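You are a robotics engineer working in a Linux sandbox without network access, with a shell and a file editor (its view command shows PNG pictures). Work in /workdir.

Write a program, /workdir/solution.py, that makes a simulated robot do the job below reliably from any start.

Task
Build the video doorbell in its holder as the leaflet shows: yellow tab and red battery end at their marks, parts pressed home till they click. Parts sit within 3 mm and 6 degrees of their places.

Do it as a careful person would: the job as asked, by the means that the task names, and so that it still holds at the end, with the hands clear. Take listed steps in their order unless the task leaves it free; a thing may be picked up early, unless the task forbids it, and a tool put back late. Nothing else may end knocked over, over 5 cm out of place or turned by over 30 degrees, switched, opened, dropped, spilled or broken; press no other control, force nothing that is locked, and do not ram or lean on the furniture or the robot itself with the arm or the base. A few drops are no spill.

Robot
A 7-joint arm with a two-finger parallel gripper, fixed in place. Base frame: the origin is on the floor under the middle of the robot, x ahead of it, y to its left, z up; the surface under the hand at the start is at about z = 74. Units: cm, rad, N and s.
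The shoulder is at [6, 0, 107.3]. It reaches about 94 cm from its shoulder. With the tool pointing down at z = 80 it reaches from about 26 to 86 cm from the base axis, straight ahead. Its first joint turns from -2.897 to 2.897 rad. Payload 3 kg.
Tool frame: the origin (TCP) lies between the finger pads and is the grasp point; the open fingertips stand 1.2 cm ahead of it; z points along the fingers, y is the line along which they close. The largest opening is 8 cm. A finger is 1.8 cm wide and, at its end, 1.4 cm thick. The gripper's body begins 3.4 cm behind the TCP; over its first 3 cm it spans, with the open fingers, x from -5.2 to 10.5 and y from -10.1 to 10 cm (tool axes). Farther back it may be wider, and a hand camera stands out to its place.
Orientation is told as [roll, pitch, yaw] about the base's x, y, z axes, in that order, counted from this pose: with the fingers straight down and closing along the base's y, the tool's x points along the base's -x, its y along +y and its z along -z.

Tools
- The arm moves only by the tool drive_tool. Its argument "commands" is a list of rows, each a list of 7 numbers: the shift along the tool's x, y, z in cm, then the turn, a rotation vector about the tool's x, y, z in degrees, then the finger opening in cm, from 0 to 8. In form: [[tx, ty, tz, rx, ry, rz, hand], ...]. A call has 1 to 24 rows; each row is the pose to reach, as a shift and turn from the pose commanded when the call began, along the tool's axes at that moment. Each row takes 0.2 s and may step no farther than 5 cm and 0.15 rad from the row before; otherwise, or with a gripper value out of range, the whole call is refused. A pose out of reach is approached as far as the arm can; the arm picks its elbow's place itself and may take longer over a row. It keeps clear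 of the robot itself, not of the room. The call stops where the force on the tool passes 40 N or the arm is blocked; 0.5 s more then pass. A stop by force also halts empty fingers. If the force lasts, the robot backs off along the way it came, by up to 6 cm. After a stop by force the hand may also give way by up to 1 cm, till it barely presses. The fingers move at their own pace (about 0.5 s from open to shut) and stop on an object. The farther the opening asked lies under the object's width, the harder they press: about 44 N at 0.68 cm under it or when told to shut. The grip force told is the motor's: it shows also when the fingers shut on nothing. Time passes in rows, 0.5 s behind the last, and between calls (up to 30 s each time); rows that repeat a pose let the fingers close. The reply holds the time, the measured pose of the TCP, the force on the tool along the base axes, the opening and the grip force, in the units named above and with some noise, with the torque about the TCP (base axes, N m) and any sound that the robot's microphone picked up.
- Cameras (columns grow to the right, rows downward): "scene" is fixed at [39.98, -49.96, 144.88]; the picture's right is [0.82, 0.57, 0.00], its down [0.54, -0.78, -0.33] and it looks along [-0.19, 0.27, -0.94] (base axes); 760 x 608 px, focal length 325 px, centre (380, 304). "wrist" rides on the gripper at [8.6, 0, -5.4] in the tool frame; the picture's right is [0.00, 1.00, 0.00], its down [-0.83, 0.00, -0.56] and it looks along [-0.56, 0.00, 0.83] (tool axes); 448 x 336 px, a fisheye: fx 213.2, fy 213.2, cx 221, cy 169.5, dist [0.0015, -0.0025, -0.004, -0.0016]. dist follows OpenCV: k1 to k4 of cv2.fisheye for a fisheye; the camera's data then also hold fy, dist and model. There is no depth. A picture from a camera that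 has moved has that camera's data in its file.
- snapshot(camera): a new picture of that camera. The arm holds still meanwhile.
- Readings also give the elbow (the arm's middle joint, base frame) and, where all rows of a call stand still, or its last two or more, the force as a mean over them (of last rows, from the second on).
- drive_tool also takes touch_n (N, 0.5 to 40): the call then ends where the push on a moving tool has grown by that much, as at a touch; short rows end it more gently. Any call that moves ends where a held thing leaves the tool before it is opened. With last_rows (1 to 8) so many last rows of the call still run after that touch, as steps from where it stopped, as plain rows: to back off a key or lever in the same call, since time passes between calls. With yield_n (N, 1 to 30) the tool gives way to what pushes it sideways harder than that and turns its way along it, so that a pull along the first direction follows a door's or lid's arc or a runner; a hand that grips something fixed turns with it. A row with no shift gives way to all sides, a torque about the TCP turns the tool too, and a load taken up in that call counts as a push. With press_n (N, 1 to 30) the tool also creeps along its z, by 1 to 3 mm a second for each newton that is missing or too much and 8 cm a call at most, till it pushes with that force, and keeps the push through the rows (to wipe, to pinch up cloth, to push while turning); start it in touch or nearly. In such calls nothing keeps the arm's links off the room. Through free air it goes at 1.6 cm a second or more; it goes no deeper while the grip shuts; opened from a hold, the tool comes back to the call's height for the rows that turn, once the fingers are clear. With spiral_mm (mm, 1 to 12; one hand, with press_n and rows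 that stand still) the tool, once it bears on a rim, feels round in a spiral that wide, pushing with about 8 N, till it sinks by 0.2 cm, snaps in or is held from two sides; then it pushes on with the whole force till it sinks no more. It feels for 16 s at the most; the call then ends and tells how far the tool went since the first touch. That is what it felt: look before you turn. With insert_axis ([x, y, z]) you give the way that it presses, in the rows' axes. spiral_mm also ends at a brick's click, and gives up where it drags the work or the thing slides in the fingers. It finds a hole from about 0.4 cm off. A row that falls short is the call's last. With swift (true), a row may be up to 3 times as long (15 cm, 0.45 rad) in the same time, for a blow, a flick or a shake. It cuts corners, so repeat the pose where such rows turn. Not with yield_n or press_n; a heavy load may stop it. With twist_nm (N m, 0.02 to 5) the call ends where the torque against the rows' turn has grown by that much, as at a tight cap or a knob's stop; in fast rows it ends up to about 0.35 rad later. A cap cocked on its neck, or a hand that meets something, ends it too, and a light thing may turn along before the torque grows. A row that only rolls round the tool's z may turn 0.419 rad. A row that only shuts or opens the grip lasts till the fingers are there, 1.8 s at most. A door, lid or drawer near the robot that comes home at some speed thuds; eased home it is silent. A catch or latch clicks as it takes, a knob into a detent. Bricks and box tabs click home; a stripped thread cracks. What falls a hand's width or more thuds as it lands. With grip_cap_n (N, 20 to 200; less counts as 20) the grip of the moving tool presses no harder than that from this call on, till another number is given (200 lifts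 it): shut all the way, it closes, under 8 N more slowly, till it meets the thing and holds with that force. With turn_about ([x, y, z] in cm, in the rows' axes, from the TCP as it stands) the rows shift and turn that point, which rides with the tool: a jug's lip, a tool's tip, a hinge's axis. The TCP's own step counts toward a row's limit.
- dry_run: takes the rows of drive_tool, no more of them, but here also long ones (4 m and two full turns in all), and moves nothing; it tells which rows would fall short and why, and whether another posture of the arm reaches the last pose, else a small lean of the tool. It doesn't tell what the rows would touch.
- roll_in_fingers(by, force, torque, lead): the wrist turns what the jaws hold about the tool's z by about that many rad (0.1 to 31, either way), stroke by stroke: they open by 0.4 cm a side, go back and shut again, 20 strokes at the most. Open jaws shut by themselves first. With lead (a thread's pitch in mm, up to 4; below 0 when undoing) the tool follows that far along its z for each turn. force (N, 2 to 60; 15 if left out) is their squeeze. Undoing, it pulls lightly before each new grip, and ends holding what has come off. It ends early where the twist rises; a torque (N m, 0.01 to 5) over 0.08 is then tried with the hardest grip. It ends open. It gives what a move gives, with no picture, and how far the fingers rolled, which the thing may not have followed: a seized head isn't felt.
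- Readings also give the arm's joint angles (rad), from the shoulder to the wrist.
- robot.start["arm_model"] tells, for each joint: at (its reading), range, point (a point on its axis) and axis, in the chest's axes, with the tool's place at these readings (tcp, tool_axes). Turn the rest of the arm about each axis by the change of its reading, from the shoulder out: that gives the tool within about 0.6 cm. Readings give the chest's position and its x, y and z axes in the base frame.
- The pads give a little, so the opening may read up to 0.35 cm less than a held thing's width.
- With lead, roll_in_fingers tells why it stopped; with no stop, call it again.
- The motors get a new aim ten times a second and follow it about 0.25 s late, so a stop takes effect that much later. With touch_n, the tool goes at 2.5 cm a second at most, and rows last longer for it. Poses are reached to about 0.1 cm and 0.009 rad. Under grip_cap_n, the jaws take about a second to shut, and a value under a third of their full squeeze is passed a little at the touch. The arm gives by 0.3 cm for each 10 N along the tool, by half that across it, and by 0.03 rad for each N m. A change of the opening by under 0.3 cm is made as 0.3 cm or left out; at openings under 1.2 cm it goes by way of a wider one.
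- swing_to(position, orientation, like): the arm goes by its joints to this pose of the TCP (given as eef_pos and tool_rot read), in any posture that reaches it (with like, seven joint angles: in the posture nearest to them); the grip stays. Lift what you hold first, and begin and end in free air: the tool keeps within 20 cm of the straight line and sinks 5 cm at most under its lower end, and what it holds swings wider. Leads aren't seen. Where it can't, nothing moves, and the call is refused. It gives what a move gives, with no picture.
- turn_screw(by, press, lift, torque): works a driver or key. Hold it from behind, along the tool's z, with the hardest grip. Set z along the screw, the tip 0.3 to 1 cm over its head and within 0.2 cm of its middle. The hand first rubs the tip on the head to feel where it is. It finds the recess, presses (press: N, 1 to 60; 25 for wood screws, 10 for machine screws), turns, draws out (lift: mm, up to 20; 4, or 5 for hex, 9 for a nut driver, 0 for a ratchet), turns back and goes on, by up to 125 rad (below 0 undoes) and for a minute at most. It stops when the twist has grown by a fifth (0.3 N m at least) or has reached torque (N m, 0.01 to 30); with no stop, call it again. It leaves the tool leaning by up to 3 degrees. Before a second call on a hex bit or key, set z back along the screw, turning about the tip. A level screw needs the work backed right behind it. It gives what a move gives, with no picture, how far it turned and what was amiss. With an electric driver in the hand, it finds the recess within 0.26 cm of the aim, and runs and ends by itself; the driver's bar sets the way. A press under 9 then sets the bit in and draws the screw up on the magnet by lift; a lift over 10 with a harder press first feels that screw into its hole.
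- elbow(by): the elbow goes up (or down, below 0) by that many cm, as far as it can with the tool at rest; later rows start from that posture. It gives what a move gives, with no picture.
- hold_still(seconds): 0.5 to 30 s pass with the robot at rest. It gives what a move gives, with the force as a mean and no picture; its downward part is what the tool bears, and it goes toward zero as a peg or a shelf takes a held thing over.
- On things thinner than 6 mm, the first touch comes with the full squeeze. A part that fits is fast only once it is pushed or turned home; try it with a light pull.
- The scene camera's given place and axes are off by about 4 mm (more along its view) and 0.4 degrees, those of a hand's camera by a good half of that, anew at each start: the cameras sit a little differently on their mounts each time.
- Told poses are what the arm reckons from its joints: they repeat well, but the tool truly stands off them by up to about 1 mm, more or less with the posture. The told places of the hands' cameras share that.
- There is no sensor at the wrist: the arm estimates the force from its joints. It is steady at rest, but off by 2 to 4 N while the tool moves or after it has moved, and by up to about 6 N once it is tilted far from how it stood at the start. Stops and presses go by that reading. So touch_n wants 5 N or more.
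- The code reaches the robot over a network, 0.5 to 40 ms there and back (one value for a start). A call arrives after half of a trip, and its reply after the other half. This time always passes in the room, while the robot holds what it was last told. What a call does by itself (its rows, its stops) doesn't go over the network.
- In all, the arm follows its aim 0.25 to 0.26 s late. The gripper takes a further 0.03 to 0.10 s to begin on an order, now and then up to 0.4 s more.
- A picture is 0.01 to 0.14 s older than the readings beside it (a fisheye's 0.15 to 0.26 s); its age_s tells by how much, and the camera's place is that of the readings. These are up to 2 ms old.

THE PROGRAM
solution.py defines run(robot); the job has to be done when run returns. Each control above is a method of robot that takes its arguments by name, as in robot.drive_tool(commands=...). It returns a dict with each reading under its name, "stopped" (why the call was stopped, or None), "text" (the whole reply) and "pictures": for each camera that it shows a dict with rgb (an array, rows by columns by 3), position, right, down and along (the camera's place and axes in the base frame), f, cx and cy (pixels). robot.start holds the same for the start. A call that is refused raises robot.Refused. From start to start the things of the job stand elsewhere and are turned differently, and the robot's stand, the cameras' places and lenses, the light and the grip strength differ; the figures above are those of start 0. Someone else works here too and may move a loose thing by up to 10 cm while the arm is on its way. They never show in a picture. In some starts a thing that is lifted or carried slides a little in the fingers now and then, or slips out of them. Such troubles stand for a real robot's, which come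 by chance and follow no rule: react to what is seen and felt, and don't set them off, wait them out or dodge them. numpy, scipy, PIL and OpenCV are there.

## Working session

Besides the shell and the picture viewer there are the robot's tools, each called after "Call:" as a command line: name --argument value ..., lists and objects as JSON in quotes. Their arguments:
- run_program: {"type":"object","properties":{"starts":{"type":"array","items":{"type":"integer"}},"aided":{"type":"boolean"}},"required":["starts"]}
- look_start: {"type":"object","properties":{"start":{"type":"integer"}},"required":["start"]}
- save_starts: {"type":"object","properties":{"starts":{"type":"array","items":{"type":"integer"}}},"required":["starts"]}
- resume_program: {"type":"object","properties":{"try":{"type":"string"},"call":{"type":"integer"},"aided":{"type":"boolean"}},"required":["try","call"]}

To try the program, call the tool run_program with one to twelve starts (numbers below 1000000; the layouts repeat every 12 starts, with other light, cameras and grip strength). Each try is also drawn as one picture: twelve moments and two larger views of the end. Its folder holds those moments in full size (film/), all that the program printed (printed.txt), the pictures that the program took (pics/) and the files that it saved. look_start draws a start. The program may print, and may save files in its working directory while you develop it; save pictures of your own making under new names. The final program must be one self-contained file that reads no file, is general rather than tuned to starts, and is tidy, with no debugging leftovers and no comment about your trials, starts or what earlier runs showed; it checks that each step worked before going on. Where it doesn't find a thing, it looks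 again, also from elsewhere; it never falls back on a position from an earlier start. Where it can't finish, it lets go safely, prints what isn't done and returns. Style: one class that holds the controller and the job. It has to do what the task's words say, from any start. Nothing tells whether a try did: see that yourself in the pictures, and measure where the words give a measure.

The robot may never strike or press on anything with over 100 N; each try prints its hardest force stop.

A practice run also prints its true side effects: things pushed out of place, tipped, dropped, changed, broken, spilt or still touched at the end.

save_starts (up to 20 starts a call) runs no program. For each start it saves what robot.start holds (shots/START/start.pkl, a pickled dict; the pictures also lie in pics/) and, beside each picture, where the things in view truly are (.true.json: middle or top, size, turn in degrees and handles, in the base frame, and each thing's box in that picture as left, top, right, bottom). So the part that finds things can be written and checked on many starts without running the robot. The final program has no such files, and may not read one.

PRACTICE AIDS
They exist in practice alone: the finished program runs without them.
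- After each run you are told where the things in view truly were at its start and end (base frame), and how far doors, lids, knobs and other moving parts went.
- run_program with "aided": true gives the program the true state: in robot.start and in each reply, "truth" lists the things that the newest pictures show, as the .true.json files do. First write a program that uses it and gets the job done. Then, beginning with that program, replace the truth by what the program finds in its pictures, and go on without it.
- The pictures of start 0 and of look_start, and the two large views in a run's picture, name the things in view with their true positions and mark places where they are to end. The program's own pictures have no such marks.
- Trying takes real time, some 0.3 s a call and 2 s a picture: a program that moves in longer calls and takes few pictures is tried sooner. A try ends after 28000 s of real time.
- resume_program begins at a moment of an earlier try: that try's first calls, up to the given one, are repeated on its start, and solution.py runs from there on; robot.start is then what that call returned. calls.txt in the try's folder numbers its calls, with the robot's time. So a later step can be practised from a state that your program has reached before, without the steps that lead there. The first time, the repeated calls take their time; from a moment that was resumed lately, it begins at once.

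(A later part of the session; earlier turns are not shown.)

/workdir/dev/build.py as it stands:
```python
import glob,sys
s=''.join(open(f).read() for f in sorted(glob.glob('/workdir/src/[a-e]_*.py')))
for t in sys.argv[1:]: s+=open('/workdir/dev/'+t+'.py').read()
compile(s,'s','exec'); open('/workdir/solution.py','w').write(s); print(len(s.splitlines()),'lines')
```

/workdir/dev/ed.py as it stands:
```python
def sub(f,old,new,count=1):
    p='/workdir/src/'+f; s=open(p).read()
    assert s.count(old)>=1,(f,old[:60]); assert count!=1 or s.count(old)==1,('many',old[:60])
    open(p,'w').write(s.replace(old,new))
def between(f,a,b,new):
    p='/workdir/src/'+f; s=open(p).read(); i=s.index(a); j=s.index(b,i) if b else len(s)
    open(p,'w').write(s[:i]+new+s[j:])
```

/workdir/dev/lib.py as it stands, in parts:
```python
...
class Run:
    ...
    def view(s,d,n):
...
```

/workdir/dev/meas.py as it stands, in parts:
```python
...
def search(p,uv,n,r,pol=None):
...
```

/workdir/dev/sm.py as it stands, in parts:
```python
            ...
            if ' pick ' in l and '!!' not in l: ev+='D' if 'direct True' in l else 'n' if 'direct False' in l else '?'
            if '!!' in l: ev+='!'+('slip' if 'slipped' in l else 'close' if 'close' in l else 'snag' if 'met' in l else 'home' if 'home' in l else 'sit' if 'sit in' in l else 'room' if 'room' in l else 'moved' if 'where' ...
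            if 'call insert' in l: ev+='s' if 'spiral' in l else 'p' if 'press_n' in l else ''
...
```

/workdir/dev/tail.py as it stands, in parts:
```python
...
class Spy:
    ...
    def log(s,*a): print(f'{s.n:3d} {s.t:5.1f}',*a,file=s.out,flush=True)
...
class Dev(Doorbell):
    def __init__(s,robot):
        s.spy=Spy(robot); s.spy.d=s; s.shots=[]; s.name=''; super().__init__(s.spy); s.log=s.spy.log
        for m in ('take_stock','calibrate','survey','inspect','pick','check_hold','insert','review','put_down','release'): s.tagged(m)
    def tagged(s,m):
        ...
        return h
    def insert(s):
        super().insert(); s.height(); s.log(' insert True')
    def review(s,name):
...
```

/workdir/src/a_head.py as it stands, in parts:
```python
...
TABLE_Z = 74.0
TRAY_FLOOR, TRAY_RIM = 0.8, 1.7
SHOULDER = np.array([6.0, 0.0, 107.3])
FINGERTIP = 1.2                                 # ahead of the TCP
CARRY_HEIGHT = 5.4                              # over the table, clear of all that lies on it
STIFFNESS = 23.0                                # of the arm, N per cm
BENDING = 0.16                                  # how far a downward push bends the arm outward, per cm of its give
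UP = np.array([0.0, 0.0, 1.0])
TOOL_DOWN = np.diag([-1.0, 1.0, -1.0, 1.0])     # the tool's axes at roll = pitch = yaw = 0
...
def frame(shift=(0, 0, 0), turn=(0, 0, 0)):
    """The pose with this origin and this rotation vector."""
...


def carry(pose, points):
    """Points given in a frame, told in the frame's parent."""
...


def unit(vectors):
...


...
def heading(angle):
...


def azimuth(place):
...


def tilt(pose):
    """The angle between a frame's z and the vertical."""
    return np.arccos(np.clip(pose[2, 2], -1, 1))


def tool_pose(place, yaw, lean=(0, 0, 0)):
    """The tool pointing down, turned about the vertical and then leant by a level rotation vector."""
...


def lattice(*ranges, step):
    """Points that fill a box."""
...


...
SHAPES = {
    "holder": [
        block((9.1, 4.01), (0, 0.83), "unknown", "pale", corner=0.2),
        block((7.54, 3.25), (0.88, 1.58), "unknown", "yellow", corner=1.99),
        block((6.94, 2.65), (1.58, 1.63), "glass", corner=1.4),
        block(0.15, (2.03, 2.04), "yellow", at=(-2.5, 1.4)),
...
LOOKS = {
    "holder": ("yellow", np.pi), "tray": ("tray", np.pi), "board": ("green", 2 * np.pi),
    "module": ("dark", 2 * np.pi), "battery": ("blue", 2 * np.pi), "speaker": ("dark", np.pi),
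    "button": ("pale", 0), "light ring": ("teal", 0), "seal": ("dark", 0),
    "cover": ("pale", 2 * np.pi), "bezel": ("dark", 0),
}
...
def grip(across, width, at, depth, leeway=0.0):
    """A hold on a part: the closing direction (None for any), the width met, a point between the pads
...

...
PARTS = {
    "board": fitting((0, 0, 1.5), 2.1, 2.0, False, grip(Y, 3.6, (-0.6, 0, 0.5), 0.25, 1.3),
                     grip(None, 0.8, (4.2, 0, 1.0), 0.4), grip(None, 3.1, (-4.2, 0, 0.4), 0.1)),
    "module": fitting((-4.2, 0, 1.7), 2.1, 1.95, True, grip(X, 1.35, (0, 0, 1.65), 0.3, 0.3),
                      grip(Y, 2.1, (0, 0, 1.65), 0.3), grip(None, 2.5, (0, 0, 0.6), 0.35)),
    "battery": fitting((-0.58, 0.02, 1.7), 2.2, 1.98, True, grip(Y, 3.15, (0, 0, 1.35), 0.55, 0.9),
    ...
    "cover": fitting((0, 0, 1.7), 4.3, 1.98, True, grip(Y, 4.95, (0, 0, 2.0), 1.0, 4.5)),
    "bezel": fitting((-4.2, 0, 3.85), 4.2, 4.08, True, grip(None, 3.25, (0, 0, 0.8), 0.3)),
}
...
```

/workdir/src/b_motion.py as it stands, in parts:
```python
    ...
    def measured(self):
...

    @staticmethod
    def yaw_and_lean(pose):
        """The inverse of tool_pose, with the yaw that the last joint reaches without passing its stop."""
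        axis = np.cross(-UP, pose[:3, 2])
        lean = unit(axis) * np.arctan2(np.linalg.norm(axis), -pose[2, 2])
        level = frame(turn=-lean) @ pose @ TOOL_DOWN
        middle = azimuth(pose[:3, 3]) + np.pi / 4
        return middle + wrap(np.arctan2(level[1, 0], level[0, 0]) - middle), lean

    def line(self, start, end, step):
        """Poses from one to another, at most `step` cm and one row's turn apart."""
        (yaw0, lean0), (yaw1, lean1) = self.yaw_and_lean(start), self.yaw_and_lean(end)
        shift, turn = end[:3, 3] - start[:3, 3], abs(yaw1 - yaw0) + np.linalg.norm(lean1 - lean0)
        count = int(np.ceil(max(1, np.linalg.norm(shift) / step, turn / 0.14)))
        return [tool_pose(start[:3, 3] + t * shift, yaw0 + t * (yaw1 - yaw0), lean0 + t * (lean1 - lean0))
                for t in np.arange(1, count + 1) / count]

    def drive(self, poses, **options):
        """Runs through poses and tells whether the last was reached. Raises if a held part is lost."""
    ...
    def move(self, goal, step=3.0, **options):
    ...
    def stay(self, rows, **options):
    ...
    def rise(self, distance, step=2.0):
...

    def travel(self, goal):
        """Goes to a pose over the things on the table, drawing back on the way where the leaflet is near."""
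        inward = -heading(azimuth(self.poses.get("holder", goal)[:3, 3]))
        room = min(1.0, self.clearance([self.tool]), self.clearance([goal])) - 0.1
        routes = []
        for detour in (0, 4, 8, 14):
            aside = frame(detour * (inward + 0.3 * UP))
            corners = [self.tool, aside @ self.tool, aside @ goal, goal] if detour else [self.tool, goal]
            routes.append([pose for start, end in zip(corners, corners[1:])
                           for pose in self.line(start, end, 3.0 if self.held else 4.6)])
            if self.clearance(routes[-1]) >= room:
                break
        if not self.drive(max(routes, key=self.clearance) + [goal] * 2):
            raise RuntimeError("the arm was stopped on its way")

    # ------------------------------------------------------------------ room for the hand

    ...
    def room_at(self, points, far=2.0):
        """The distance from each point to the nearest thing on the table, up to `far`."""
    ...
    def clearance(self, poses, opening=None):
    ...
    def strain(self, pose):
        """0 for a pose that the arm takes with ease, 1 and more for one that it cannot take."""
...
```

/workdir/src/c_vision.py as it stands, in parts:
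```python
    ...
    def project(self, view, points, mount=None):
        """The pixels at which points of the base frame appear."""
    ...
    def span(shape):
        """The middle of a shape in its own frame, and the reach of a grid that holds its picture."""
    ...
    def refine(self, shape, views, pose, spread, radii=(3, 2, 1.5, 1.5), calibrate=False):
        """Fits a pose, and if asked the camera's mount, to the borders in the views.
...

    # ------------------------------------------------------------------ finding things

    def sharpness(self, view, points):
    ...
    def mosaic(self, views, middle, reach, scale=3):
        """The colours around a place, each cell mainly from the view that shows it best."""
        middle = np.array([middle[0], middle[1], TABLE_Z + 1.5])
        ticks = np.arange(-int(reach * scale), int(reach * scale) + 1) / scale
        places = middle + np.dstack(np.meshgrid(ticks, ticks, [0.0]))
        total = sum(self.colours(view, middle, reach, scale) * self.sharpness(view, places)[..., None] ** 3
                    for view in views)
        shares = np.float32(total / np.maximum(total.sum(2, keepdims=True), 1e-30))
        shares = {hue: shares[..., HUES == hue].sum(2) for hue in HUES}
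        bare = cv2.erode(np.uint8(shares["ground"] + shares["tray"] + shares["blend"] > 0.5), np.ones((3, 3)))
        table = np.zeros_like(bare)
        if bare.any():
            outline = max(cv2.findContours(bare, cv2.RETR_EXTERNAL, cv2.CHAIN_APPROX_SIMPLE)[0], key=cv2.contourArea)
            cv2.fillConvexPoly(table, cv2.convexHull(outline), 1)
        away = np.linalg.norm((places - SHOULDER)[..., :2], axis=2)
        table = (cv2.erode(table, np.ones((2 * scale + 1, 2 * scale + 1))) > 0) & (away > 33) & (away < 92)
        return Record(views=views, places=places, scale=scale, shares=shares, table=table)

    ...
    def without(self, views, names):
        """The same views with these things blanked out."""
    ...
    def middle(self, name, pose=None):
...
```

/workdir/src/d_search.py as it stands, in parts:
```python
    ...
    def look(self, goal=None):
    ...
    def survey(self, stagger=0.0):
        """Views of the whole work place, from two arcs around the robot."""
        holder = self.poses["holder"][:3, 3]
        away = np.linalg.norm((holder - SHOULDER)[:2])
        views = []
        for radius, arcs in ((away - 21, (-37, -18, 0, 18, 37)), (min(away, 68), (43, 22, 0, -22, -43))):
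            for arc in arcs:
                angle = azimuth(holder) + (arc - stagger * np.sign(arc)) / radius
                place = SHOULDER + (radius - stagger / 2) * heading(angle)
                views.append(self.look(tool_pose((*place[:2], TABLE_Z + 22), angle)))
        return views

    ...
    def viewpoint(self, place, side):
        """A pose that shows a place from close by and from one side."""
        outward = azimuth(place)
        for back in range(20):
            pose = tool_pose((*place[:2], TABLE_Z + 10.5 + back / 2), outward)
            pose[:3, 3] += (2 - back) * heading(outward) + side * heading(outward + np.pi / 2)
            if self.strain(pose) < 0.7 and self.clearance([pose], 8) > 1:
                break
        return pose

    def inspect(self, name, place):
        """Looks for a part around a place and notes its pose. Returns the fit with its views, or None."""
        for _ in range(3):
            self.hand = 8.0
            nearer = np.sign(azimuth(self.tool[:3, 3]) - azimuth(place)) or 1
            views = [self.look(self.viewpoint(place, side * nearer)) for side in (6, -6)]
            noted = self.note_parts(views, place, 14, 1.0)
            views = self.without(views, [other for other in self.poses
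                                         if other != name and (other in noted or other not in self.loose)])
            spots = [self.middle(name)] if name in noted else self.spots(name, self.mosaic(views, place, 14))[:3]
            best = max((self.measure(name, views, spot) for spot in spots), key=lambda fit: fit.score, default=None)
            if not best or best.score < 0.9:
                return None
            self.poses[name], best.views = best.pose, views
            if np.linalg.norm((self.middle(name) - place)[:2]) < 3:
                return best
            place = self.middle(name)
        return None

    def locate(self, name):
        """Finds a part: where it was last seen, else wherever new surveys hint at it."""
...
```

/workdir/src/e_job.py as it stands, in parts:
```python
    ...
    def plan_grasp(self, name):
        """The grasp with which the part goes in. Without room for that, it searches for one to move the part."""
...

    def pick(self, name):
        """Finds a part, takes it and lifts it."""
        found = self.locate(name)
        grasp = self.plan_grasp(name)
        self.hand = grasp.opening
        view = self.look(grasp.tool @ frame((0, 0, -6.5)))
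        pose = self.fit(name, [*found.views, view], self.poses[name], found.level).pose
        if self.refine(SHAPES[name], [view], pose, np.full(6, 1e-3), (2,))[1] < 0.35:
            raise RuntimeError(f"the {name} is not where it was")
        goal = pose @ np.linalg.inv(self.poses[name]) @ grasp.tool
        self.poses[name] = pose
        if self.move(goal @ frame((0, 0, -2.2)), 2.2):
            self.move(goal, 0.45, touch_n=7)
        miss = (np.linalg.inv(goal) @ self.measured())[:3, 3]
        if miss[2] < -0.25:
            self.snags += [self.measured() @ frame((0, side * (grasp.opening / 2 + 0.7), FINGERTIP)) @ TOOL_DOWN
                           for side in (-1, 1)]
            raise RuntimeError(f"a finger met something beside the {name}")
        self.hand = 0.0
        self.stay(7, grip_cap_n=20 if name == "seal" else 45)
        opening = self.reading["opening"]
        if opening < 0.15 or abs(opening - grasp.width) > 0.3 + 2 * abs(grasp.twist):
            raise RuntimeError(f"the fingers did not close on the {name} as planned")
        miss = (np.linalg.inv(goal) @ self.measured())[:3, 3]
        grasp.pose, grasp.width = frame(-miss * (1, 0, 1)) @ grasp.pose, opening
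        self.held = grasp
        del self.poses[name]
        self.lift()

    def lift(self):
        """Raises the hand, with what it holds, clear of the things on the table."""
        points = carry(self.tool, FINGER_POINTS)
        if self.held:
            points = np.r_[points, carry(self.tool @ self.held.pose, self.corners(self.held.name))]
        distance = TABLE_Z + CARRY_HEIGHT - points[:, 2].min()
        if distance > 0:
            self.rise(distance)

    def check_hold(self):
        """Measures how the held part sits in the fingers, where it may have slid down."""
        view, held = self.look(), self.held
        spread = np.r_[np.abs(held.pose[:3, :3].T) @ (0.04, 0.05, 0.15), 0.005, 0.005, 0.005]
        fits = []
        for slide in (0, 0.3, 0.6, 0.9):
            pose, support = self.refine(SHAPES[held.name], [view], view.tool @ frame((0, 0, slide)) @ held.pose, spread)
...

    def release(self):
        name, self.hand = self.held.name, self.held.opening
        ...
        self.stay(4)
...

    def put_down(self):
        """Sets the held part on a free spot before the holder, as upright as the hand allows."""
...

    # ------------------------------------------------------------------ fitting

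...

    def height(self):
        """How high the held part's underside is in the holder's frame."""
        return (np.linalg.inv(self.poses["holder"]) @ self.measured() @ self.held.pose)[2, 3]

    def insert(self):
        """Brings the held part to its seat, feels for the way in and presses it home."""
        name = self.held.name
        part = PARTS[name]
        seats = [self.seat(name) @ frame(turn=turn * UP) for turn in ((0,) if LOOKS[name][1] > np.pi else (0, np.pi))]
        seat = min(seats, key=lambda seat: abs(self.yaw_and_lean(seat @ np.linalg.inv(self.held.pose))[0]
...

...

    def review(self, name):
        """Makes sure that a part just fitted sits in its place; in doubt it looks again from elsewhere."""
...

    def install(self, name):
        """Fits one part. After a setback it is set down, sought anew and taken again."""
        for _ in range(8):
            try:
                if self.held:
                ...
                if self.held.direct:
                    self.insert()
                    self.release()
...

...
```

```bash
cd /workdir/dev; cat > e1.py <<'E'
from ed import *
# travel keeps away from the arm's own base
sub('a_head.py','''SHOULDER = np.array([6.0, 0.0, 107.3])
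''','''SHOULDER = np.array([6.0, 0.0, 107.3])
NEAREST, FARTHEST = 33.0, 92.0                  # the level distances from the shoulder at which the hand can work
SIDEWAYS = 50.0                                 # how far the work place reaches to either side of the holder
''')
sub('a_head.py','''def tilt(pose):''','''def distance_out(places):
    return np.linalg.norm((places - SHOULDER)[..., :2], axis=-1)


def tilt(pose):''')
between('b_motion.py','    def travel(self, goal):','    # ------------------------------------------------------------------ room','''    def feel(self, goal, step, force, slack):
        """Goes toward a pose till it touches something, and tells whether it came within `slack`.

        The arm's sense of force errs now and then, so an earlier touch has to repeat.
        """
        for last in (False, True):
            self.move(goal, step, touch_n=force)
            lack = (goal - self.measured())[:3, 3]
            if last or np.linalg.norm(lack) < slack:
                return np.linalg.norm(lack) < slack
            self.move(frame(-0.5 * unit(lack)) @ self.tool)

    def travel(self, goal):
        """Goes to a pose over the things on the table, around the arm's own base and clear of the leaflet."""
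        def outside(pose):
            return frame(max(0, NEAREST - distance_out(pose[:3, 3])) * heading(azimuth(pose[:3, 3]))) @ pose

        inward = -heading(azimuth(self.poses.get("holder", goal)[:3, 3]))
        room = min(1.0, self.clearance([self.tool]), self.clearance([goal])) - 0.1
        step, routes = 3.0 if self.held else 4.6, []
        for detour in (0, 4, 8, 14):
            aside = frame(detour * (inward + 0.3 * UP))
            marks = [self.tool, *(outside(aside @ pose) for pose in [self.tool, *self.line(self.tool, goal, step)]), goal]
            routes.append([pose for start, end in zip(marks, marks[1:]) for pose in self.line(start, end, step + 0.2)])
            if self.clearance(routes[-1]) >= room:
                break
        if not self.drive(max(routes, key=self.clearance) + [goal]):
            raise RuntimeError("the arm was stopped on its way")

''')
sub('c_vision.py','''        away = np.linalg.norm((places - SHOULDER)[..., :2], axis=2)
        table = (cv2.erode(table, np.ones((2 * scale + 1, 2 * scale + 1))) > 0) & (away > 33) & (away < 92)
''','''        table = cv2.erode(table, np.ones((2 * scale + 1, 2 * scale + 1))) > 0
        table &= (distance_out(places) > NEAREST - 3) & (distance_out(places) < FARTHEST)
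''')
sub('d_search.py','''        away = np.linalg.norm((holder - SHOULDER)[:2])
        views = []
        for radius, arcs in ((away - 21, (-37, -18, 0, 18, 37)), (min(away, 68), (43, 22, 0, -22, -43))):
            for arc in arcs:
                angle = azimuth(holder) + (arc - stagger * np.sign(arc)) / radius
                place = SHOULDER + (radius - stagger / 2) * heading(angle)
''','''        away = distance_out(holder)
        views = []
        for radius, arcs in ((away - 21, (-37, -18, 0, 18, 37)), (min(away, 68), (43, 22, 0, -22, -43))):
            for arc in arcs:
                angle = azimuth(holder) + (arc - stagger * np.sign(arc)) / radius
                place = SHOULDER + max(NEAREST, radius - stagger / 2) * heading(angle)
''')
sub('d_search.py','''        outward = azimuth(place)
        for back in range(20):
''','''        outward, holder = azimuth(place), self.poses["holder"][:3, 3]
        aside = (place - holder) @ heading(azimuth(holder) + np.pi / 2)
        side = np.clip(aside + side, -SIDEWAYS, SIDEWAYS) - aside
        for back in range(20):
''')
# slide test
sub('c_vision.py','''    # ------------------------------------------------------------------ finding things
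''','''    @staticmethod
    def strokes(view):
        """The direction and strength of the edges in a view, whichever side of them is the brighter."""
        slopes = cv2.Sobel(view.rgb, cv2.CV_32F, 1, 0) + 1j * cv2.Sobel(view.rgb, cv2.CV_32F, 0, 1)
        strokes = (slopes ** 2 / (np.abs(slopes) + 20) ** 1.5).sum(2)
        return np.float32(np.dstack([strokes.real, strokes.imag]))

    def steadiness(self, points, before, after):
        """1 if what filled the hull of these points stays put from one view to the other, less if it shifts."""
        hull = cv2.fillConvexPoly(np.zeros_like(before.usable), cv2.convexHull(np.int32(self.project(before, points))), 1)
        mask = cv2.dilate(hull, np.ones((5, 5))) * cv2.erode(before.usable, np.ones((5, 5)))
        pattern = (self.strokes(before) * mask[..., None])[14:-14, 14:-14]
        scores = cv2.matchTemplate(self.strokes(after), pattern, cv2.TM_CCORR)
        return scores[13:16, 13:16].max() / max(scores.max(), 1e-6)

    # ------------------------------------------------------------------ finding things
''')
between('e_job.py','    def pick(self, name):','    def lift(self):','''    def approach(self, name):
        """Finds a part and brings the open fingers over it. Returns the grasp, trued by a last look."""
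        found = self.locate(name)
        views, fit = found.views, found
        for _ in range(3):
            grasp, planned = self.plan_grasp(name), self.poses[name]
            self.hand = grasp.opening
            views = [*views, *self.without([self.look(grasp.tool @ frame((0, 0, -6.5)))], found.others)]
            fit = self.fit(name, views, planned, fit.level)
            if self.refine(SHAPES[name], views[-1:], fit.pose, np.full(6, 1e-3), (2,))[1] < 0.35:
                raise RuntimeError(f"the {name} is not where it was")
            rival = self.measure(name, views, self.middle(name, fit.pose))
            if rival.score < fit.score + 0.05 or tilt(np.linalg.inv(rival.pose) @ fit.pose) < 0.06:
                self.poses[name], grasp.tool = fit.pose, fit.pose @ np.linalg.inv(planned) @ grasp.tool
                break
            self.poses[name], fit = rival.pose, rival
        return grasp

    def pick(self, name):
        """Finds a part, takes it and lifts it."""
        grasp = self.approach(name)
        if not (self.move(grasp.tool @ frame((0, 0, -2.2)), 2.2) and self.feel(grasp.tool, 0.45, 7, 0.28)):
            self.snags += [self.measured() @ frame((0, side * (grasp.opening / 2 + 0.7), FINGERTIP)) @ TOOL_DOWN
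                           for side in (-1, 1)]
            raise RuntimeError(f"a finger met something beside the {name}")
        self.hand = 0.0
        self.stay(7, grip_cap_n=20 if name == "seal" else 45)
        opening = self.reading["opening"]
        if opening < 0.15 or abs(opening - grasp.width) > 0.3 + 2 * abs(grasp.twist):
            raise RuntimeError(f"the fingers did not close on the {name} as planned")
        miss = (np.linalg.inv(grasp.tool) @ self.measured())[:3, 3]
        grasp.pose, grasp.width, grasp.view = frame(-miss * (1, 0, 1)) @ grasp.pose, opening, self.look()
        self.held = grasp
        del self.poses[name]
        self.lift()

''')
between('e_job.py','    def check_hold(self):','    def release(self):','''    def has_slid(self):
        """Whether the held part has moved in the fingers since they closed on it."""
        held = self.held
        return self.steadiness(carry(held.view.tool @ held.pose, self.corners(held.name)), held.view, self.look()) < 0.7

''')
between('e_job.py','    def put_down(self):','    # ------------------------------------------------------------------ fitting','''    def resting_pose(self):
        """The tool's pose with the held part on a free spot before the holder, as upright as the hand allows."""
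        name, holder = self.held.name, self.poses["holder"][:3, 3]
        outward = azimuth(holder)
        spots = carry(frame(holder, outward * UP), lattice((-21, -9), (-24, 24), (0.5, 0.5), step=1.5))
        room = self.room_at(spots, self.span(SHAPES[name])[1] + 4)
        spot = spots[np.argmax(room - 0.05 * np.linalg.norm(spots - holder, axis=1))]
        turn, lean = self.yaw_and_lean(np.linalg.inv(self.held.pose))
        options = []
        for leaning, yaw in product(np.linspace(min(np.linalg.norm(lean), 0.95), 0, 10),
                                    outward + np.arange(-3, 6) * np.pi / 6):
            tool = tool_pose(spot, yaw, leaning * carry(frame(turn=(yaw - turn) * UP), unit(lean)))
            corners = carry(tool @ self.held.pose, self.corners(name))
            tool[:3, 3] += (*(spot - corners.mean(0))[:2], TABLE_Z + 0.25 - corners[:, 2].min())
            if self.strain(tool) < 0.5 and self.clearance([tool], self.held.opening) > 0.2:
                options.append((0.05 * abs(yaw - self.yaw_and_lean(self.tool)[0]) - leaning, len(options), tool))
        return min(options)[2] if options else tool_pose(spot + 2 * UP, outward)

    def put_down(self):
        """Sets the held part down gently; where it meets something above the table, it tries elsewhere."""
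        for _ in range(3):
            goal = self.resting_pose()
            self.lift()
            self.travel(frame(CARRY_HEIGHT * UP) @ goal)
            self.move(frame(3.0 * UP) @ goal, 2.5)
            if self.feel(frame(-0.9 * UP) @ goal, 0.3, 5, 1.6):
                break
            self.snags.append(frame((*goal[:2, 3], TABLE_Z + 1)))
        self.release()

''')
between('e_job.py','    def insert(self):','    def review(self, name):','''    def offset(self, name):
        """The held part's place in the holder's frame: how far it is beside its seat, and how high."""
        place = (np.linalg.inv(self.poses["holder"]) @ self.measured() @ self.held.pose)[:3, 3]
        return np.linalg.norm((place - PARTS[name].seat)[:2]), place[2]

    def insert(self, wary):
        """Brings the held part to its seat, feels for the way in and presses it home."""
        name = self.held.name
        part = PARTS[name]
        seats = [self.seat(name) @ frame(turn=turn * UP) for turn in ((0,) if LOOKS[name][1] else (0, np.pi))]
        seat = min(seats, key=lambda seat: abs(self.yaw_and_lean(seat @ np.linalg.inv(self.held.pose))[0]
                                               - azimuth(seat[:3, 3]) - np.pi / 4))
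        push = -UP - BENDING * heading(azimuth(seat[:3, 3]))

        def tool_at(height):
            return frame((height - part.seat[2]) * UP) @ seat @ np.linalg.inv(self.held.pose)

        self.travel(tool_at(CARRY_HEIGHT + 0.3))
        if wary and self.has_slid():
            raise RuntimeError(f"the {name} slid in the fingers")
        self.clicked = False
        for _ in range(2):
            self.move(tool_at(part.rim + 1.0), 1.0)
            unloaded = self.reading["force"][2]
            self.feel(tool_at(part.seat[2] - 0.5), 0.2, 6, part.rim - part.seat[2] + 0.7)
            if self.height() > part.lodged and not self.clicked:
                self.stay(3, press_n=10, spiral_mm=4)
            if part.clicks and not self.clicked and self.height() < part.lodged + 0.25 and self.offset(name)[0] < 0.35:
                self.stay(12, press_n=28, insert_axis=(unit(push) @ self.tool[:3, :3]).tolist())
            lodged = self.height() < part.lodged
            self.move(frame(-push * max(self.reading["force"][2] - unloaded - 4, 0) / STIFFNESS) @ self.tool)
            if self.clicked if part.clicks else lodged:
                return
            self.rise(part.rim + 0.6 - self.height(), 0.5)
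        raise RuntimeError(f"the {name} did not go home")

''')
sub('e_job.py','''        for _ in range(8):
            try:''','''        for attempt in range(8):
            try:''')
sub('e_job.py','self.insert()','self.insert(wary=attempt < 4)')
sub('d_search.py','''            views = self.without(views, [other for other in self.poses
                                         if other != name and (other in noted or other not in self.loose)])
''','''            others = [other for other in self.poses if other != name and (other in noted or other not in self.loose)]
            views = self.without(views, others)
''')
sub('d_search.py','self.poses[name], best.views = best.pose, views','self.poses[name], best.views, best.others = best.pose, views, others')
sub('a_head.py','grip(None, 3.25, (0, 0, 0.8), 0.3)','grip(None, 3.25, (0, 0, 0.87), 0.25)')
E
python e1.py
python - <<'E'
s=open('/workdir/dev/tail.py').read()
s=s.replace("'check_hold',","'has_slid',")
a=s.index('    def check_hold'); b=s.index('    def height')
s=s[:a]+'''    def steadiness(s,*a):
        r=super().steadiness(*a); s.log(' steady %.2f'%r); return r
    def measure(s,name,views,place):
        r=super().measure(name,views,place)
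        if len(views)>2: s.log('  rival score %.2f level %s tilt %.0f'%(r.score,r.level,np.degrees(tilt(r.pose))))
        return r
'''+s[b:]
s=s.replace("""    def insert(s):
        super().insert();""","""    def insert(s,*a,**k):
        super().insert(*a,**k);""")
open('/workdir/dev/tail.py','w').write(s)
s=open('/workdir/dev/sm.py').read()
s=s.replace("'slip' if 'slipped' in l else","'slip' if 'slipped' in l else 'slid' if 'slid' in l else")
s=s.replace("""            m=re.search(r' hold (\\S+) (\\S+) (\\S+)',l)
            if m and abs(float(m[3]))>.15: ev+=f'(z{m[3]})'""","""            m=re.search(r' steady (\\S+)',l)
            if m and float(m[1])<.9: ev+=f'({m[1]})'""")
open('/workdir/dev/sm.py','w').write(s)
E
python build.py tail
```

```text
1286 lines
```

```bash
cd /workdir/dev; cat > e2.py <<'E'
from ed import *
sub('e_job.py','''            self.move(tool_at(part.rim + 1.0), 1.0)
''','''            for gap in (1.4, 1.0):
                self.move(tool_at(part.rim + gap), 1.0)
''')
sub('e_job.py','''            if rival.score < fit.score + 0.05 or tilt(np.linalg.inv(rival.pose) @ fit.pose) < 0.06:''','''            if rival.score < fit.score + 0.05:''')
sub('e_job.py','''            self.rise(part.rim + 0.6 - self.height(), 0.5)
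''','''            self.rise(part.rim + 1.4 - self.height(), 0.5)
''')
sub('e_job.py','''    def height(self):
        """How high the held part's underside is in the holder's frame."""
        return (np.linalg.inv(self.poses["holder"]) @ self.measured() @ self.held.pose)[2, 3]

    def offset(self, name):
        """The held part's place in the holder's frame: how far it is beside its seat, and how high."""
        place = (np.linalg.inv(self.poses["holder"]) @ self.measured() @ self.held.pose)[:3, 3]
        return np.linalg.norm((place - PARTS[name].seat)[:2]), place[2]
''','''    def height(self):
        """How high the held part's underside is over the table."""
        return (self.measured() @ self.held.pose)[2, 3] - self.poses["holder"][2, 3]
''')
sub('e_job.py','''            if part.clicks and not self.clicked and self.height() < part.lodged + 0.25 and self.offset(name)[0] < 0.35:
''','''            astray = np.linalg.norm((self.measured() @ self.held.pose - seat)[:2, 3]) > 0.35
            if part.clicks and not self.clicked and not astray and self.height() < part.lodged + 0.25:
''')
E
python e2.py; python build.py tail
```

```text
1283 lines
```

Call:
run_program --starts '[36,37,38,39,40,41,42,43,44,45,46,47]' --aided true

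```text
start 36: the program ran to its end; ended at 566 s after 307 calls; force stops 0; side effects: none; picture: runs/019_start36/film.png
truly, at the start (base frame, cm): doorbell board middle [67.6, -28.5, 76.4], turned 134.0 degrees; speaker middle [55.1, -41.5, 75.6], turned -153.0 degrees; light ring middle [9.6, -70.4, 76.0], turned -91.0 degrees; lens seal middle [35.7, -39.2, 74.8], turned 79.0 degrees; doorbell module middle [26.6, -37.8, 75.0], turned 155.0 degrees; battery middle [27.2, -30.5, 74.8], turned 112.0 degrees; bell button middle [33.2, -57.6, 75.3], turned -71.0 degrees; doorbell cover middle [17.6, -63.1, 76.0], turned -137.0 degrees; lens bezel middle [68.3, -39.5, 74.5], turned -95.0 degrees; doorbell shell middle [38.1, -47.9, 75.4], turned -135.0 degrees; kit tray middle [14.2, -61.5, 74.8], turned -134.0 degrees
truly, at the end (base frame, cm): light ring middle [35.0, -50.9, 76.9], turned 31.0 degrees; bell button middle [35.1, -50.9, 77.3], turned 100.0 degrees; doorbell cover middle [38.1, -47.9, 76.9], turned -135.0 degrees; lens bezel middle [41.1, -45.0, 78.4], turned -43.0 degrees; doorbell shell middle [38.1, -47.9, 75.4], turned -135.0 degrees; kit tray middle [55.4, -30.6, 74.8], turned -135.0 degrees; leaflet middle [55.0, -69.4, 87.3], turned -125.0 degrees; kit tray middle [14.2, -61.5, 74.8], turned -134.0 degrees
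Setback: the seal is not where it was.
Setback: the seal slipped out of the fingers.
The doorbell is built.

start 37: the program ran to its end; ended at 482 s after 272 calls; force stops 0; side effects: none; picture: runs/019_start37/film.png
truly, at the start (base frame, cm): doorbell board middle [61.0, 21.8, 75.5], turned 67.0 degrees; speaker middle [59.7, 31.2, 75.6], turned -26.0 degrees; light ring middle [75.7, -21.5, 75.2], turned -11.0 degrees; lens seal middle [57.7, -30.6, 75.6], turned 38.0 degrees; doorbell module middle [48.3, -0.7, 75.0], turned 48.0 degrees; battery middle [42.2, 27.5, 74.8], turned -134.0 degrees; bell button middle [39.5, -6.3, 74.9], turned 95.0 degrees; doorbell cover middle [64.4, -25.3, 76.0], turned -93.0 degrees; lens bezel middle [63.0, 14.9, 75.3], turned -104.0 degrees; kit tray middle [62.0, 22.3, 74.8], turned -89.0 degrees; doorbell shell middle [60.8, -2.0, 75.4], turned -90.0 degrees; leaflet middle [85.7, 9.5, 87.3], turned -88.0 degrees
truly, at the end (base frame, cm): light ring middle [60.9, -6.2, 76.9], turned 82.0 degrees; bell button middle [60.8, -6.2, 77.3], turned 165.0 degrees; doorbell cover middle [60.8, -2.0, 76.9], turned -90.0 degrees; lens bezel middle [60.8, 2.2, 78.4], turned -42.0 degrees; doorbell shell middle [60.8, -2.0, 75.4], turned -90.0 degrees; kit tray middle [61.9, 22.2, 74.8], turned -89.0 degrees; leaflet middle [85.7, 9.5, 87.3], turned -88.0 degrees; kit tray middle [60.8, -26.5, 74.8], turned -90.0 degrees
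Setback: the fingers did not close on the battery as planned.
The doorbell is built.

start 38: the program ran to its end; ended at 423 s after 193 calls; force stops 0; side effects: none; picture: runs/019_start38/film.png
truly, at the start (base frame, cm): doorbell board middle [60.7, 27.6, 74.7], turned 6.0 degrees; speaker middle [76.4, -3.0, 74.8], turned -131.0 degrees; light ring middle [68.4, -24.9, 75.2], turned 160.0 degrees; lens seal middle [75.5, -8.2, 74.8], turned -121.0 degrees; doorbell module middle [77.7, -20.0, 75.0], turned -105.0 degrees; battery middle [51.8, 10.4, 74.8], turned -19.0 degrees; bell button middle [57.8, -41.7, 75.7], turned 152.0 degrees; doorbell cover middle [54.1, -12.7, 75.2], turned 113.0 degrees; lens bezel middle [38.6, 9.7, 74.5], turned -150.0 degrees; kit tray middle [52.5, -36.1, 74.8], turned -98.0 degrees; doorbell shell middle [65.8, -12.0, 75.4], turned -90.0 degrees
truly, at the end (base frame, cm): doorbell board middle [65.8, -12.0, 76.2], turned -91.0 degrees; speaker middle [76.4, -3.0, 74.8], turned -131.0 degrees; light ring middle [68.4, -24.9, 75.2], turned 160.0 degrees; lens seal middle [75.5, -8.2, 74.8], turned -121.0 degrees; doorbell module middle [65.9, -7.8, 76.7], turned -90.0 degrees; battery middle [65.8, -11.4, 76.6], turned -90.0 degrees; bell button middle [57.8, -41.7, 75.7], turned 152.0 degrees; doorbell cover middle [54.1, -12.7, 75.2], turned 113.0 degrees; lens bezel middle [38.6, 9.7, 74.5], turned -150.0 degrees; leaflet middle [91.8, -8.3, 87.3], turned -90.0 degrees; doorbell shell middle [65.8, -12.0, 75.4], turned -90.0 degrees; kit tray middle [65.8, 12.5, 74.8], turned -90.0 degrees
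Setback: the speaker is not where it was.
Setback: the speaker is not where it was.
Setback: the speaker is not where it was.
Setback: the speaker is not where it was.
Setback: the speaker is not where it was.
Setback: the speaker is not where it was.
Setback: the speaker is not where it was.
Setback: the speaker is not where it was.
Stopped: the speaker would not go in. Not fitted: speaker, button, light ring, seal, cover, bezel.

start 39: the program ran to its end; ended at 644 s after 347 calls; force stops 0; side effects: none; picture: runs/019_start39/film.png
truly, at the start (base frame, cm): doorbell board middle [19.9, 70.0, 76.0], turned -141.0 degrees; speaker middle [38.7, 76.5, 74.8], turned 131.0 degrees; light ring middle [68.2, 20.6, 76.0], turned -154.0 degrees; lens seal middle [43.3, 35.9, 74.8], turned 38.0 degrees; doorbell module middle [37.2, 41.5, 75.0], turned 138.0 degrees; battery middle [55.9, 60.8, 74.8], turned -66.0 degrees; bell button middle [34.0, 44.7, 74.9], turned -133.0 degrees; doorbell cover middle [68.5, 32.5, 76.0], turned -68.0 degrees; lens bezel middle [17.3, 40.0, 74.5], turned -162.0 degrees; doorbell shell middle [44.4, 48.6, 75.4], turned -45.0 degrees; kit tray middle [27.1, 66.0, 74.8], turned -45.0 degrees
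truly, at the end (base frame, cm): light ring middle [47.3, 45.7, 76.9], turned -54.0 degrees; bell button middle [47.4, 45.6, 77.3], turned -74.0 degrees; doorbell cover middle [44.4, 48.6, 76.9], turned -45.0 degrees; lens bezel middle [41.5, 51.6, 78.4], turned -116.0 degrees; doorbell shell middle [44.4, 48.6, 75.4], turned -45.0 degrees; kit tray middle [27.2, 65.9, 74.8], turned -45.0 degrees; leaflet middle [69.9, 65.9, 87.3], turned -46.0 degrees; kit tray middle [65.8, 29.9, 74.8], turned -65.0 degrees
Setback: the module slipped out of the fingers.
Setback: the cover slid in the fingers.
The doorbell is built.

start 40: the program ran to its end; ended at 828 s after 410 calls; force stops 0; side effects: none; picture: runs/019_start40/film.png
truly, at the start (base frame, cm): doorbell board middle [72.8, 50.5, 76.4], turned 174.0 degrees; speaker middle [62.2, 18.7, 74.8], turned -48.0 degrees; light ring middle [84.7, -17.1, 75.2], turned -129.0 degrees; lens seal middle [47.7, -20.3, 74.8], turned -66.0 degrees; doorbell module middle [82.8, 13.4, 75.0], turned 44.0 degrees; battery middle [65.0, 34.9, 75.6], turned -96.0 degrees; bell button middle [79.6, 18.0, 74.9], turned 9.0 degrees; doorbell cover middle [74.2, -11.8, 76.0], turned -93.0 degrees; lens bezel middle [60.3, 23.6, 74.5], turned 168.0 degrees; kit tray middle [70.5, -12.9, 74.8], turned -90.0 degrees
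truly, at the end (base frame, cm): light ring middle [70.8, 8.7, 76.9], turned -74.0 degrees; bell button middle [70.8, 8.8, 77.3], turned 56.0 degrees; doorbell cover middle [70.8, 13.0, 76.9], turned -90.0 degrees; lens bezel middle [70.8, 17.2, 78.4], turned -146.0 degrees; doorbell shell middle [70.8, 13.0, 75.4], turned -90.0 degrees; kit tray middle [64.6, 40.7, 74.8], turned -89.0 degrees; leaflet middle [99.2, 10.3, 87.3], turned -87.0 degrees; kit tray middle [70.5, -12.9, 74.8], turned -90.0 degrees
Setback: the speaker is not where it was.
Setback: the speaker is not where it was.
Setback: the speaker is not where it was.
Setback: the speaker is not where it was.
Setback: the button is not where it was.
The doorbell is built.

start 41: the program ran to its end; ended at 513 s after 276 calls; force stops 0; side effects: none; picture: runs/019_start41/film.png
truly, at the start (base frame, cm): doorbell board middle [68.5, 9.5, 76.4], turned -96.0 degrees; speaker middle [45.7, 25.9, 74.8], turned 47.0 degrees; light ring middle [36.0, -31.0, 75.2], turned 8.0 degrees; lens seal middle [42.8, -26.4, 74.8], turned 163.0 degrees; doorbell module middle [48.3, -10.1, 75.0], turned 129.0 degrees; battery middle [59.7, 30.6, 75.6], turned 6.0 degrees; bell button middle [46.7, -4.2, 74.9], turned -20.0 degrees; doorbell cover middle [65.4, -31.8, 76.0], turned -95.0 degrees; lens bezel middle [60.0, 21.6, 75.3], turned 5.0 degrees; kit tray middle [62.0, 21.0, 74.8], turned -94.0 degrees
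truly, at the end (base frame, cm): light ring middle [60.7, -11.3, 76.9], turned 131.0 degrees; bell button middle [60.8, -11.2, 77.3], turned 46.0 degrees; doorbell cover middle [60.8, -7.0, 76.9], turned -90.0 degrees; lens bezel middle [60.8, -2.8, 78.4], turned 63.0 degrees; doorbell shell middle [60.8, -7.0, 75.4], turned -90.0 degrees; leaflet middle [85.6, -1.1, 87.3], turned -86.0 degrees; kit tray middle [62.0, 21.3, 74.8], turned -94.0 degrees; kit tray middle [61.8, -32.9, 74.8], turned -92.0 degrees
The doorbell is built.

start 42: the program ran to its end; ended at 597 s after 363 calls; force stops 0; side effects: none; picture: runs/019_start42/film.png
truly, at the start (base frame, cm): doorbell board middle [49.6, 53.0, 75.2], turned -13.0 degrees; speaker middle [22.1, 47.5, 74.8], turned 33.0 degrees; light ring middle [64.8, 3.6, 75.2], turned 142.0 degrees; lens seal middle [61.3, 49.0, 74.8], turned -149.0 degrees; doorbell module middle [34.3, 63.2, 75.8], turned 162.0 degrees; battery middle [21.0, 70.1, 75.6], turned 67.0 degrees; bell button middle [74.4, 25.5, 75.7], turned 150.0 degrees; doorbell cover middle [63.7, 23.0, 76.0], turned 120.0 degrees; lens bezel middle [40.7, 35.7, 74.5], turned 140.0 degrees; doorbell shell middle [47.9, 45.1, 75.4], turned -45.0 degrees
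truly, at the end (base frame, cm): doorbell board middle [48.0, 45.2, 76.2], turned -46.0 degrees; speaker middle [22.1, 47.5, 74.8], turned 33.0 degrees; light ring middle [64.8, 3.6, 75.2], turned 142.0 degrees; lens seal middle [61.3, 49.0, 74.8], turned -149.0 degrees; doorbell module middle [45.0, 48.2, 76.7], turned -44.0 degrees; battery middle [48.9, 45.0, 77.0], turned 139.0 degrees; bell button middle [74.4, 25.5, 75.7], turned 150.0 degrees; doorbell cover middle [63.7, 23.0, 76.0], turned 120.0 degrees; lens bezel middle [40.7, 35.7, 74.5], turned 140.0 degrees; doorbell shell middle [48.0, 45.2, 75.4], turned -45.0 degrees; kit tray middle [63.6, 27.5, 74.8], turned -48.0 degrees; kit tray middle [27.4, 66.2, 74.8], turned -43.0 degrees
Setback: the module slipped out of the fingers.
Setback: the module slid in the fingers.
Setback: the battery slipped out of the fingers.
Setback: the battery is not in sight.
Setback: the battery is not in sight.
Setback: the battery is not in sight.
Setback: the arm was stopped on its way.
Setback: the arm was stopped on its way.
Setback: the arm was stopped on its way.
Setback: the arm was stopped on its way.
Stopped: the battery would not go in. Not fitted: battery, speaker, button, light ring, seal, cover, bezel.

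start 43: the program ran to its end; ended at 497 s after 283 calls; force stops 0; side effects: none; picture: runs/019_start43/film.png
truly, at the start (base frame, cm): doorbell board middle [21.8, 48.4, 76.4], turned 81.0 degrees; speaker middle [49.7, 57.4, 74.8], turned 119.0 degrees; light ring middle [76.5, 20.6, 76.0], turned 90.0 degrees; lens seal middle [36.5, 34.5, 74.8], turned -52.0 degrees; doorbell module middle [53.6, 51.1, 75.0], turned 57.0 degrees; battery middle [11.3, 65.4, 74.8], turned 116.0 degrees; bell button middle [40.8, 39.7, 74.9], turned -153.0 degrees; doorbell cover middle [61.3, 18.6, 76.0], turned 156.0 degrees; lens bezel middle [41.3, 66.3, 74.5], turned 179.0 degrees; doorbell shell middle [47.9, 45.1, 75.4], turned -45.0 degrees; kit tray middle [67.0, 22.7, 74.8], turned -15.0 degrees
truly, at the end (base frame, cm): light ring middle [51.0, 42.2, 76.9], turned 179.0 degrees; bell button middle [51.0, 42.2, 77.3], turned -97.0 degrees; doorbell cover middle [48.0, 45.1, 76.9], turned -45.0 degrees; lens bezel middle [45.0, 48.1, 78.4], turned -111.0 degrees; doorbell shell middle [48.0, 45.1, 75.4], turned -45.0 degrees; kit tray middle [27.6, 56.8, 74.8], turned -49.0 degrees; leaflet middle [64.4, 68.5, 87.3], turned -44.0 degrees; kit tray middle [67.0, 22.7, 74.8], turned -15.0 degrees
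Setback: the board slipped out of the fingers.
Setback: the light ring is not where it was.
The doorbell is built.

start 44: the program ran to its end; ended at 555 s after 303 calls; force stops 0; side effects: none; picture: runs/019_start44/film.png
truly, at the start (base frame, cm): doorbell board middle [59.4, 23.9, 76.0], turned -9.0 degrees; speaker middle [49.5, 12.6, 74.8], turned 143.0 degrees; light ring middle [47.4, -3.9, 75.2], turned 117.0 degrees; lens seal middle [58.2, -45.3, 74.8], turned -140.0 degrees; doorbell module middle [68.9, 2.4, 75.0], turned 146.0 degrees; battery middle [66.9, 16.5, 75.6], turned -102.0 degrees; bell button middle [50.0, 1.3, 74.9], turned 150.0 degrees; doorbell cover middle [58.4, -25.4, 76.0], turned 154.0 degrees; lens bezel middle [48.7, 7.1, 74.5], turned -21.0 degrees; doorbell shell middle [60.8, -2.0, 75.4], turned -90.0 degrees; kit tray middle [59.9, -25.4, 74.8], turned -90.0 degrees; kit tray middle [64.2, 25.8, 74.8], turned -93.0 degrees; leaflet middle [86.3, -11.0, 87.3], turned -86.0 degrees
truly, at the end (base frame, cm): light ring middle [60.7, -6.3, 76.9], turned -166.0 degrees; bell button middle [60.7, -6.3, 77.3], turned -156.0 degrees; doorbell cover middle [60.8, -2.1, 76.9], turned -90.0 degrees; lens bezel middle [60.8, 2.1, 78.4], turned 47.0 degrees; doorbell shell middle [60.8, -2.1, 75.4], turned -90.0 degrees; kit tray middle [64.2, 25.8, 74.8], turned -93.0 degrees; leaflet middle [86.3, -11.0, 87.3], turned -86.0 degrees; kit tray middle [59.9, -25.4, 74.8], turned -90.0 degrees
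Setback: the module slid in the fingers.
Setback: the button is not where it was.
Setback: the bezel slipped out of the fingers.
The doorbell is built.

start 45: the program ran to its end; ended at 385 s after 202 calls; force stops 0; side effects: none; picture: runs/019_start45/film.png
truly, at the start (base frame, cm): doorbell board middle [54.9, 21.2, 76.4], turned -142.0 degrees; speaker middle [66.9, 34.5, 75.6], turned 118.0 degrees; light ring middle [82.7, -19.3, 75.2], turned -83.0 degrees; lens seal middle [51.0, -6.7, 74.8], turned 133.0 degrees; doorbell module middle [49.8, 11.8, 75.0], turned -129.0 degrees; battery middle [63.3, 40.2, 75.6], turned -43.0 degrees; bell button middle [59.5, -7.3, 75.3], turned -70.0 degrees; doorbell cover middle [54.6, -25.2, 76.0], turned -38.0 degrees; lens bezel middle [72.0, 8.6, 74.5], turned -177.0 degrees; kit tray middle [57.2, -24.3, 74.8], turned -71.0 degrees; doorbell shell middle [60.8, 3.0, 75.4], turned -90.0 degrees
truly, at the end (base frame, cm): doorbell board middle [60.7, 3.0, 76.2], turned -90.0 degrees; speaker middle [60.4, 1.2, 76.5], turned 90.0 degrees; light ring middle [82.7, -19.3, 75.2], turned -83.0 degrees; lens seal middle [51.0, -6.7, 74.8], turned 133.0 degrees; doorbell module middle [60.7, 7.2, 76.7], turned -88.0 degrees; battery middle [60.7, 3.6, 76.6], turned -90.0 degrees; bell button middle [59.5, -7.3, 75.3], turned -70.0 degrees; doorbell cover middle [54.6, -25.2, 76.0], turned -38.0 degrees; lens bezel middle [72.0, 8.6, 74.5], turned -177.0 degrees; kit tray middle [57.2, -24.3, 74.8], turned -71.0 degrees; doorbell shell middle [60.8, 3.0, 75.4], turned -90.0 degrees; leaflet middle [88.4, 13.7, 87.3], turned -91.0 degrees
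Setback: the button is not where it was.
Setback: the button is not where it was.
Setback: the button is not where it was.
Setback: the button is not where it was.
Setback: the button is not where it was.
Setback: the button is not where it was.
Setback: the button is not where it was.
Setback: the button is not where it was.
Stopped: the button would not go in. Not fitted: button, light ring, seal, cover, bezel.

start 46: the program ran to its end; ended at 541 s after 231 calls; force stops 0; side effects: none; picture: runs/019_start46/film.png
truly, at the start (base frame, cm): doorbell board middle [18.4, 55.1, 75.6], turned 160.0 degrees; speaker middle [39.2, 51.1, 74.8], turned 170.0 degrees; light ring middle [37.8, 41.8, 75.2], turned -76.0 degrees; lens seal middle [46.8, 32.0, 74.8], turned -21.0 degrees; doorbell module middle [51.7, 61.2, 75.0], turned 158.0 degrees; battery middle [24.7, 82.9, 74.8], turned 83.0 degrees; bell button middle [54.9, 47.1, 74.9], turned -171.0 degrees; doorbell cover middle [69.9, 32.9, 76.0], turned -48.0 degrees; lens bezel middle [31.2, 52.8, 75.3], turned -8.0 degrees; doorbell shell middle [47.9, 45.1, 75.4], turned -45.0 degrees; kit tray middle [68.2, 29.5, 74.8], turned -45.0 degrees
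truly, at the end (base frame, cm): doorbell board middle [48.0, 45.2, 76.2], turned -45.0 degrees; speaker middle [34.6, 47.1, 74.5], turned 53.0 degrees; light ring middle [37.8, 41.8, 75.2], turned -76.0 degrees; lens seal middle [46.8, 32.0, 74.8], turned -21.0 degrees; doorbell module middle [45.0, 48.2, 76.7], turned -44.0 degrees; battery middle [47.5, 45.6, 76.6], turned -45.0 degrees; bell button middle [54.9, 47.1, 74.9], turned -171.0 degrees; lens bezel middle [31.2, 52.8, 75.3], turned -8.0 degrees; doorbell shell middle [47.9, 45.2, 75.4], turned -45.0 degrees; kit tray middle [30.6, 62.5, 74.8], turned -45.0 degrees; leaflet middle [72.8, 59.6, 87.3], turned -47.0 degrees; kit tray middle [68.2, 29.5, 74.8], turned -45.0 degrees
Setback: the module slipped out of the fingers.
Setback: the speaker slipped out of the fingers.
Setback: the speaker is not where it was.
Setback: the speaker is not where it was.
Setback: the speaker is not where it was.
Setback: the speaker is not where it was.
Setback: the speaker is not where it was.
Setback: the speaker is not where it was.
Stopped: the speaker would not go in. Not fitted: speaker, button, light ring, seal, cover, bezel.

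start 47: the program ran to its end; ended at 598 s after 311 calls; force stops 0; side effects: none; picture: runs/019_start47/film.png
truly, at the start (base frame, cm): doorbell board middle [46.2, 33.8, 74.7], turned 129.0 degrees; speaker middle [62.9, 47.4, 74.8], turned 158.0 degrees; light ring middle [75.6, 27.0, 75.2], turned -69.0 degrees; lens seal middle [64.6, 41.4, 74.8], turned -33.0 degrees; doorbell module middle [55.3, 52.1, 75.0], turned -166.0 degrees; battery middle [33.7, 50.3, 75.6], turned -55.0 degrees; bell button middle [56.1, 28.1, 74.9], turned -119.0 degrees; doorbell cover middle [70.4, 20.6, 76.0], turned 157.0 degrees; lens bezel middle [14.3, 49.6, 74.5], turned 59.0 degrees; kit tray middle [34.1, 58.9, 74.8], turned -45.0 degrees
truly, at the end (base frame, cm): light ring middle [54.5, 38.6, 76.9], turned 29.0 degrees; bell button middle [54.5, 38.6, 77.3], turned -130.0 degrees; doorbell cover middle [51.4, 41.6, 76.9], turned -45.0 degrees; lens bezel middle [48.5, 44.6, 78.4], turned 95.0 degrees; doorbell shell middle [51.4, 41.6, 75.4], turned -45.0 degrees; kit tray middle [34.1, 58.9, 74.8], turned -45.0 degrees; leaflet middle [72.7, 59.0, 87.3], turned -42.0 degrees; kit tray middle [66.8, 19.3, 74.8], turned -43.0 degrees
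The doorbell is built.
```

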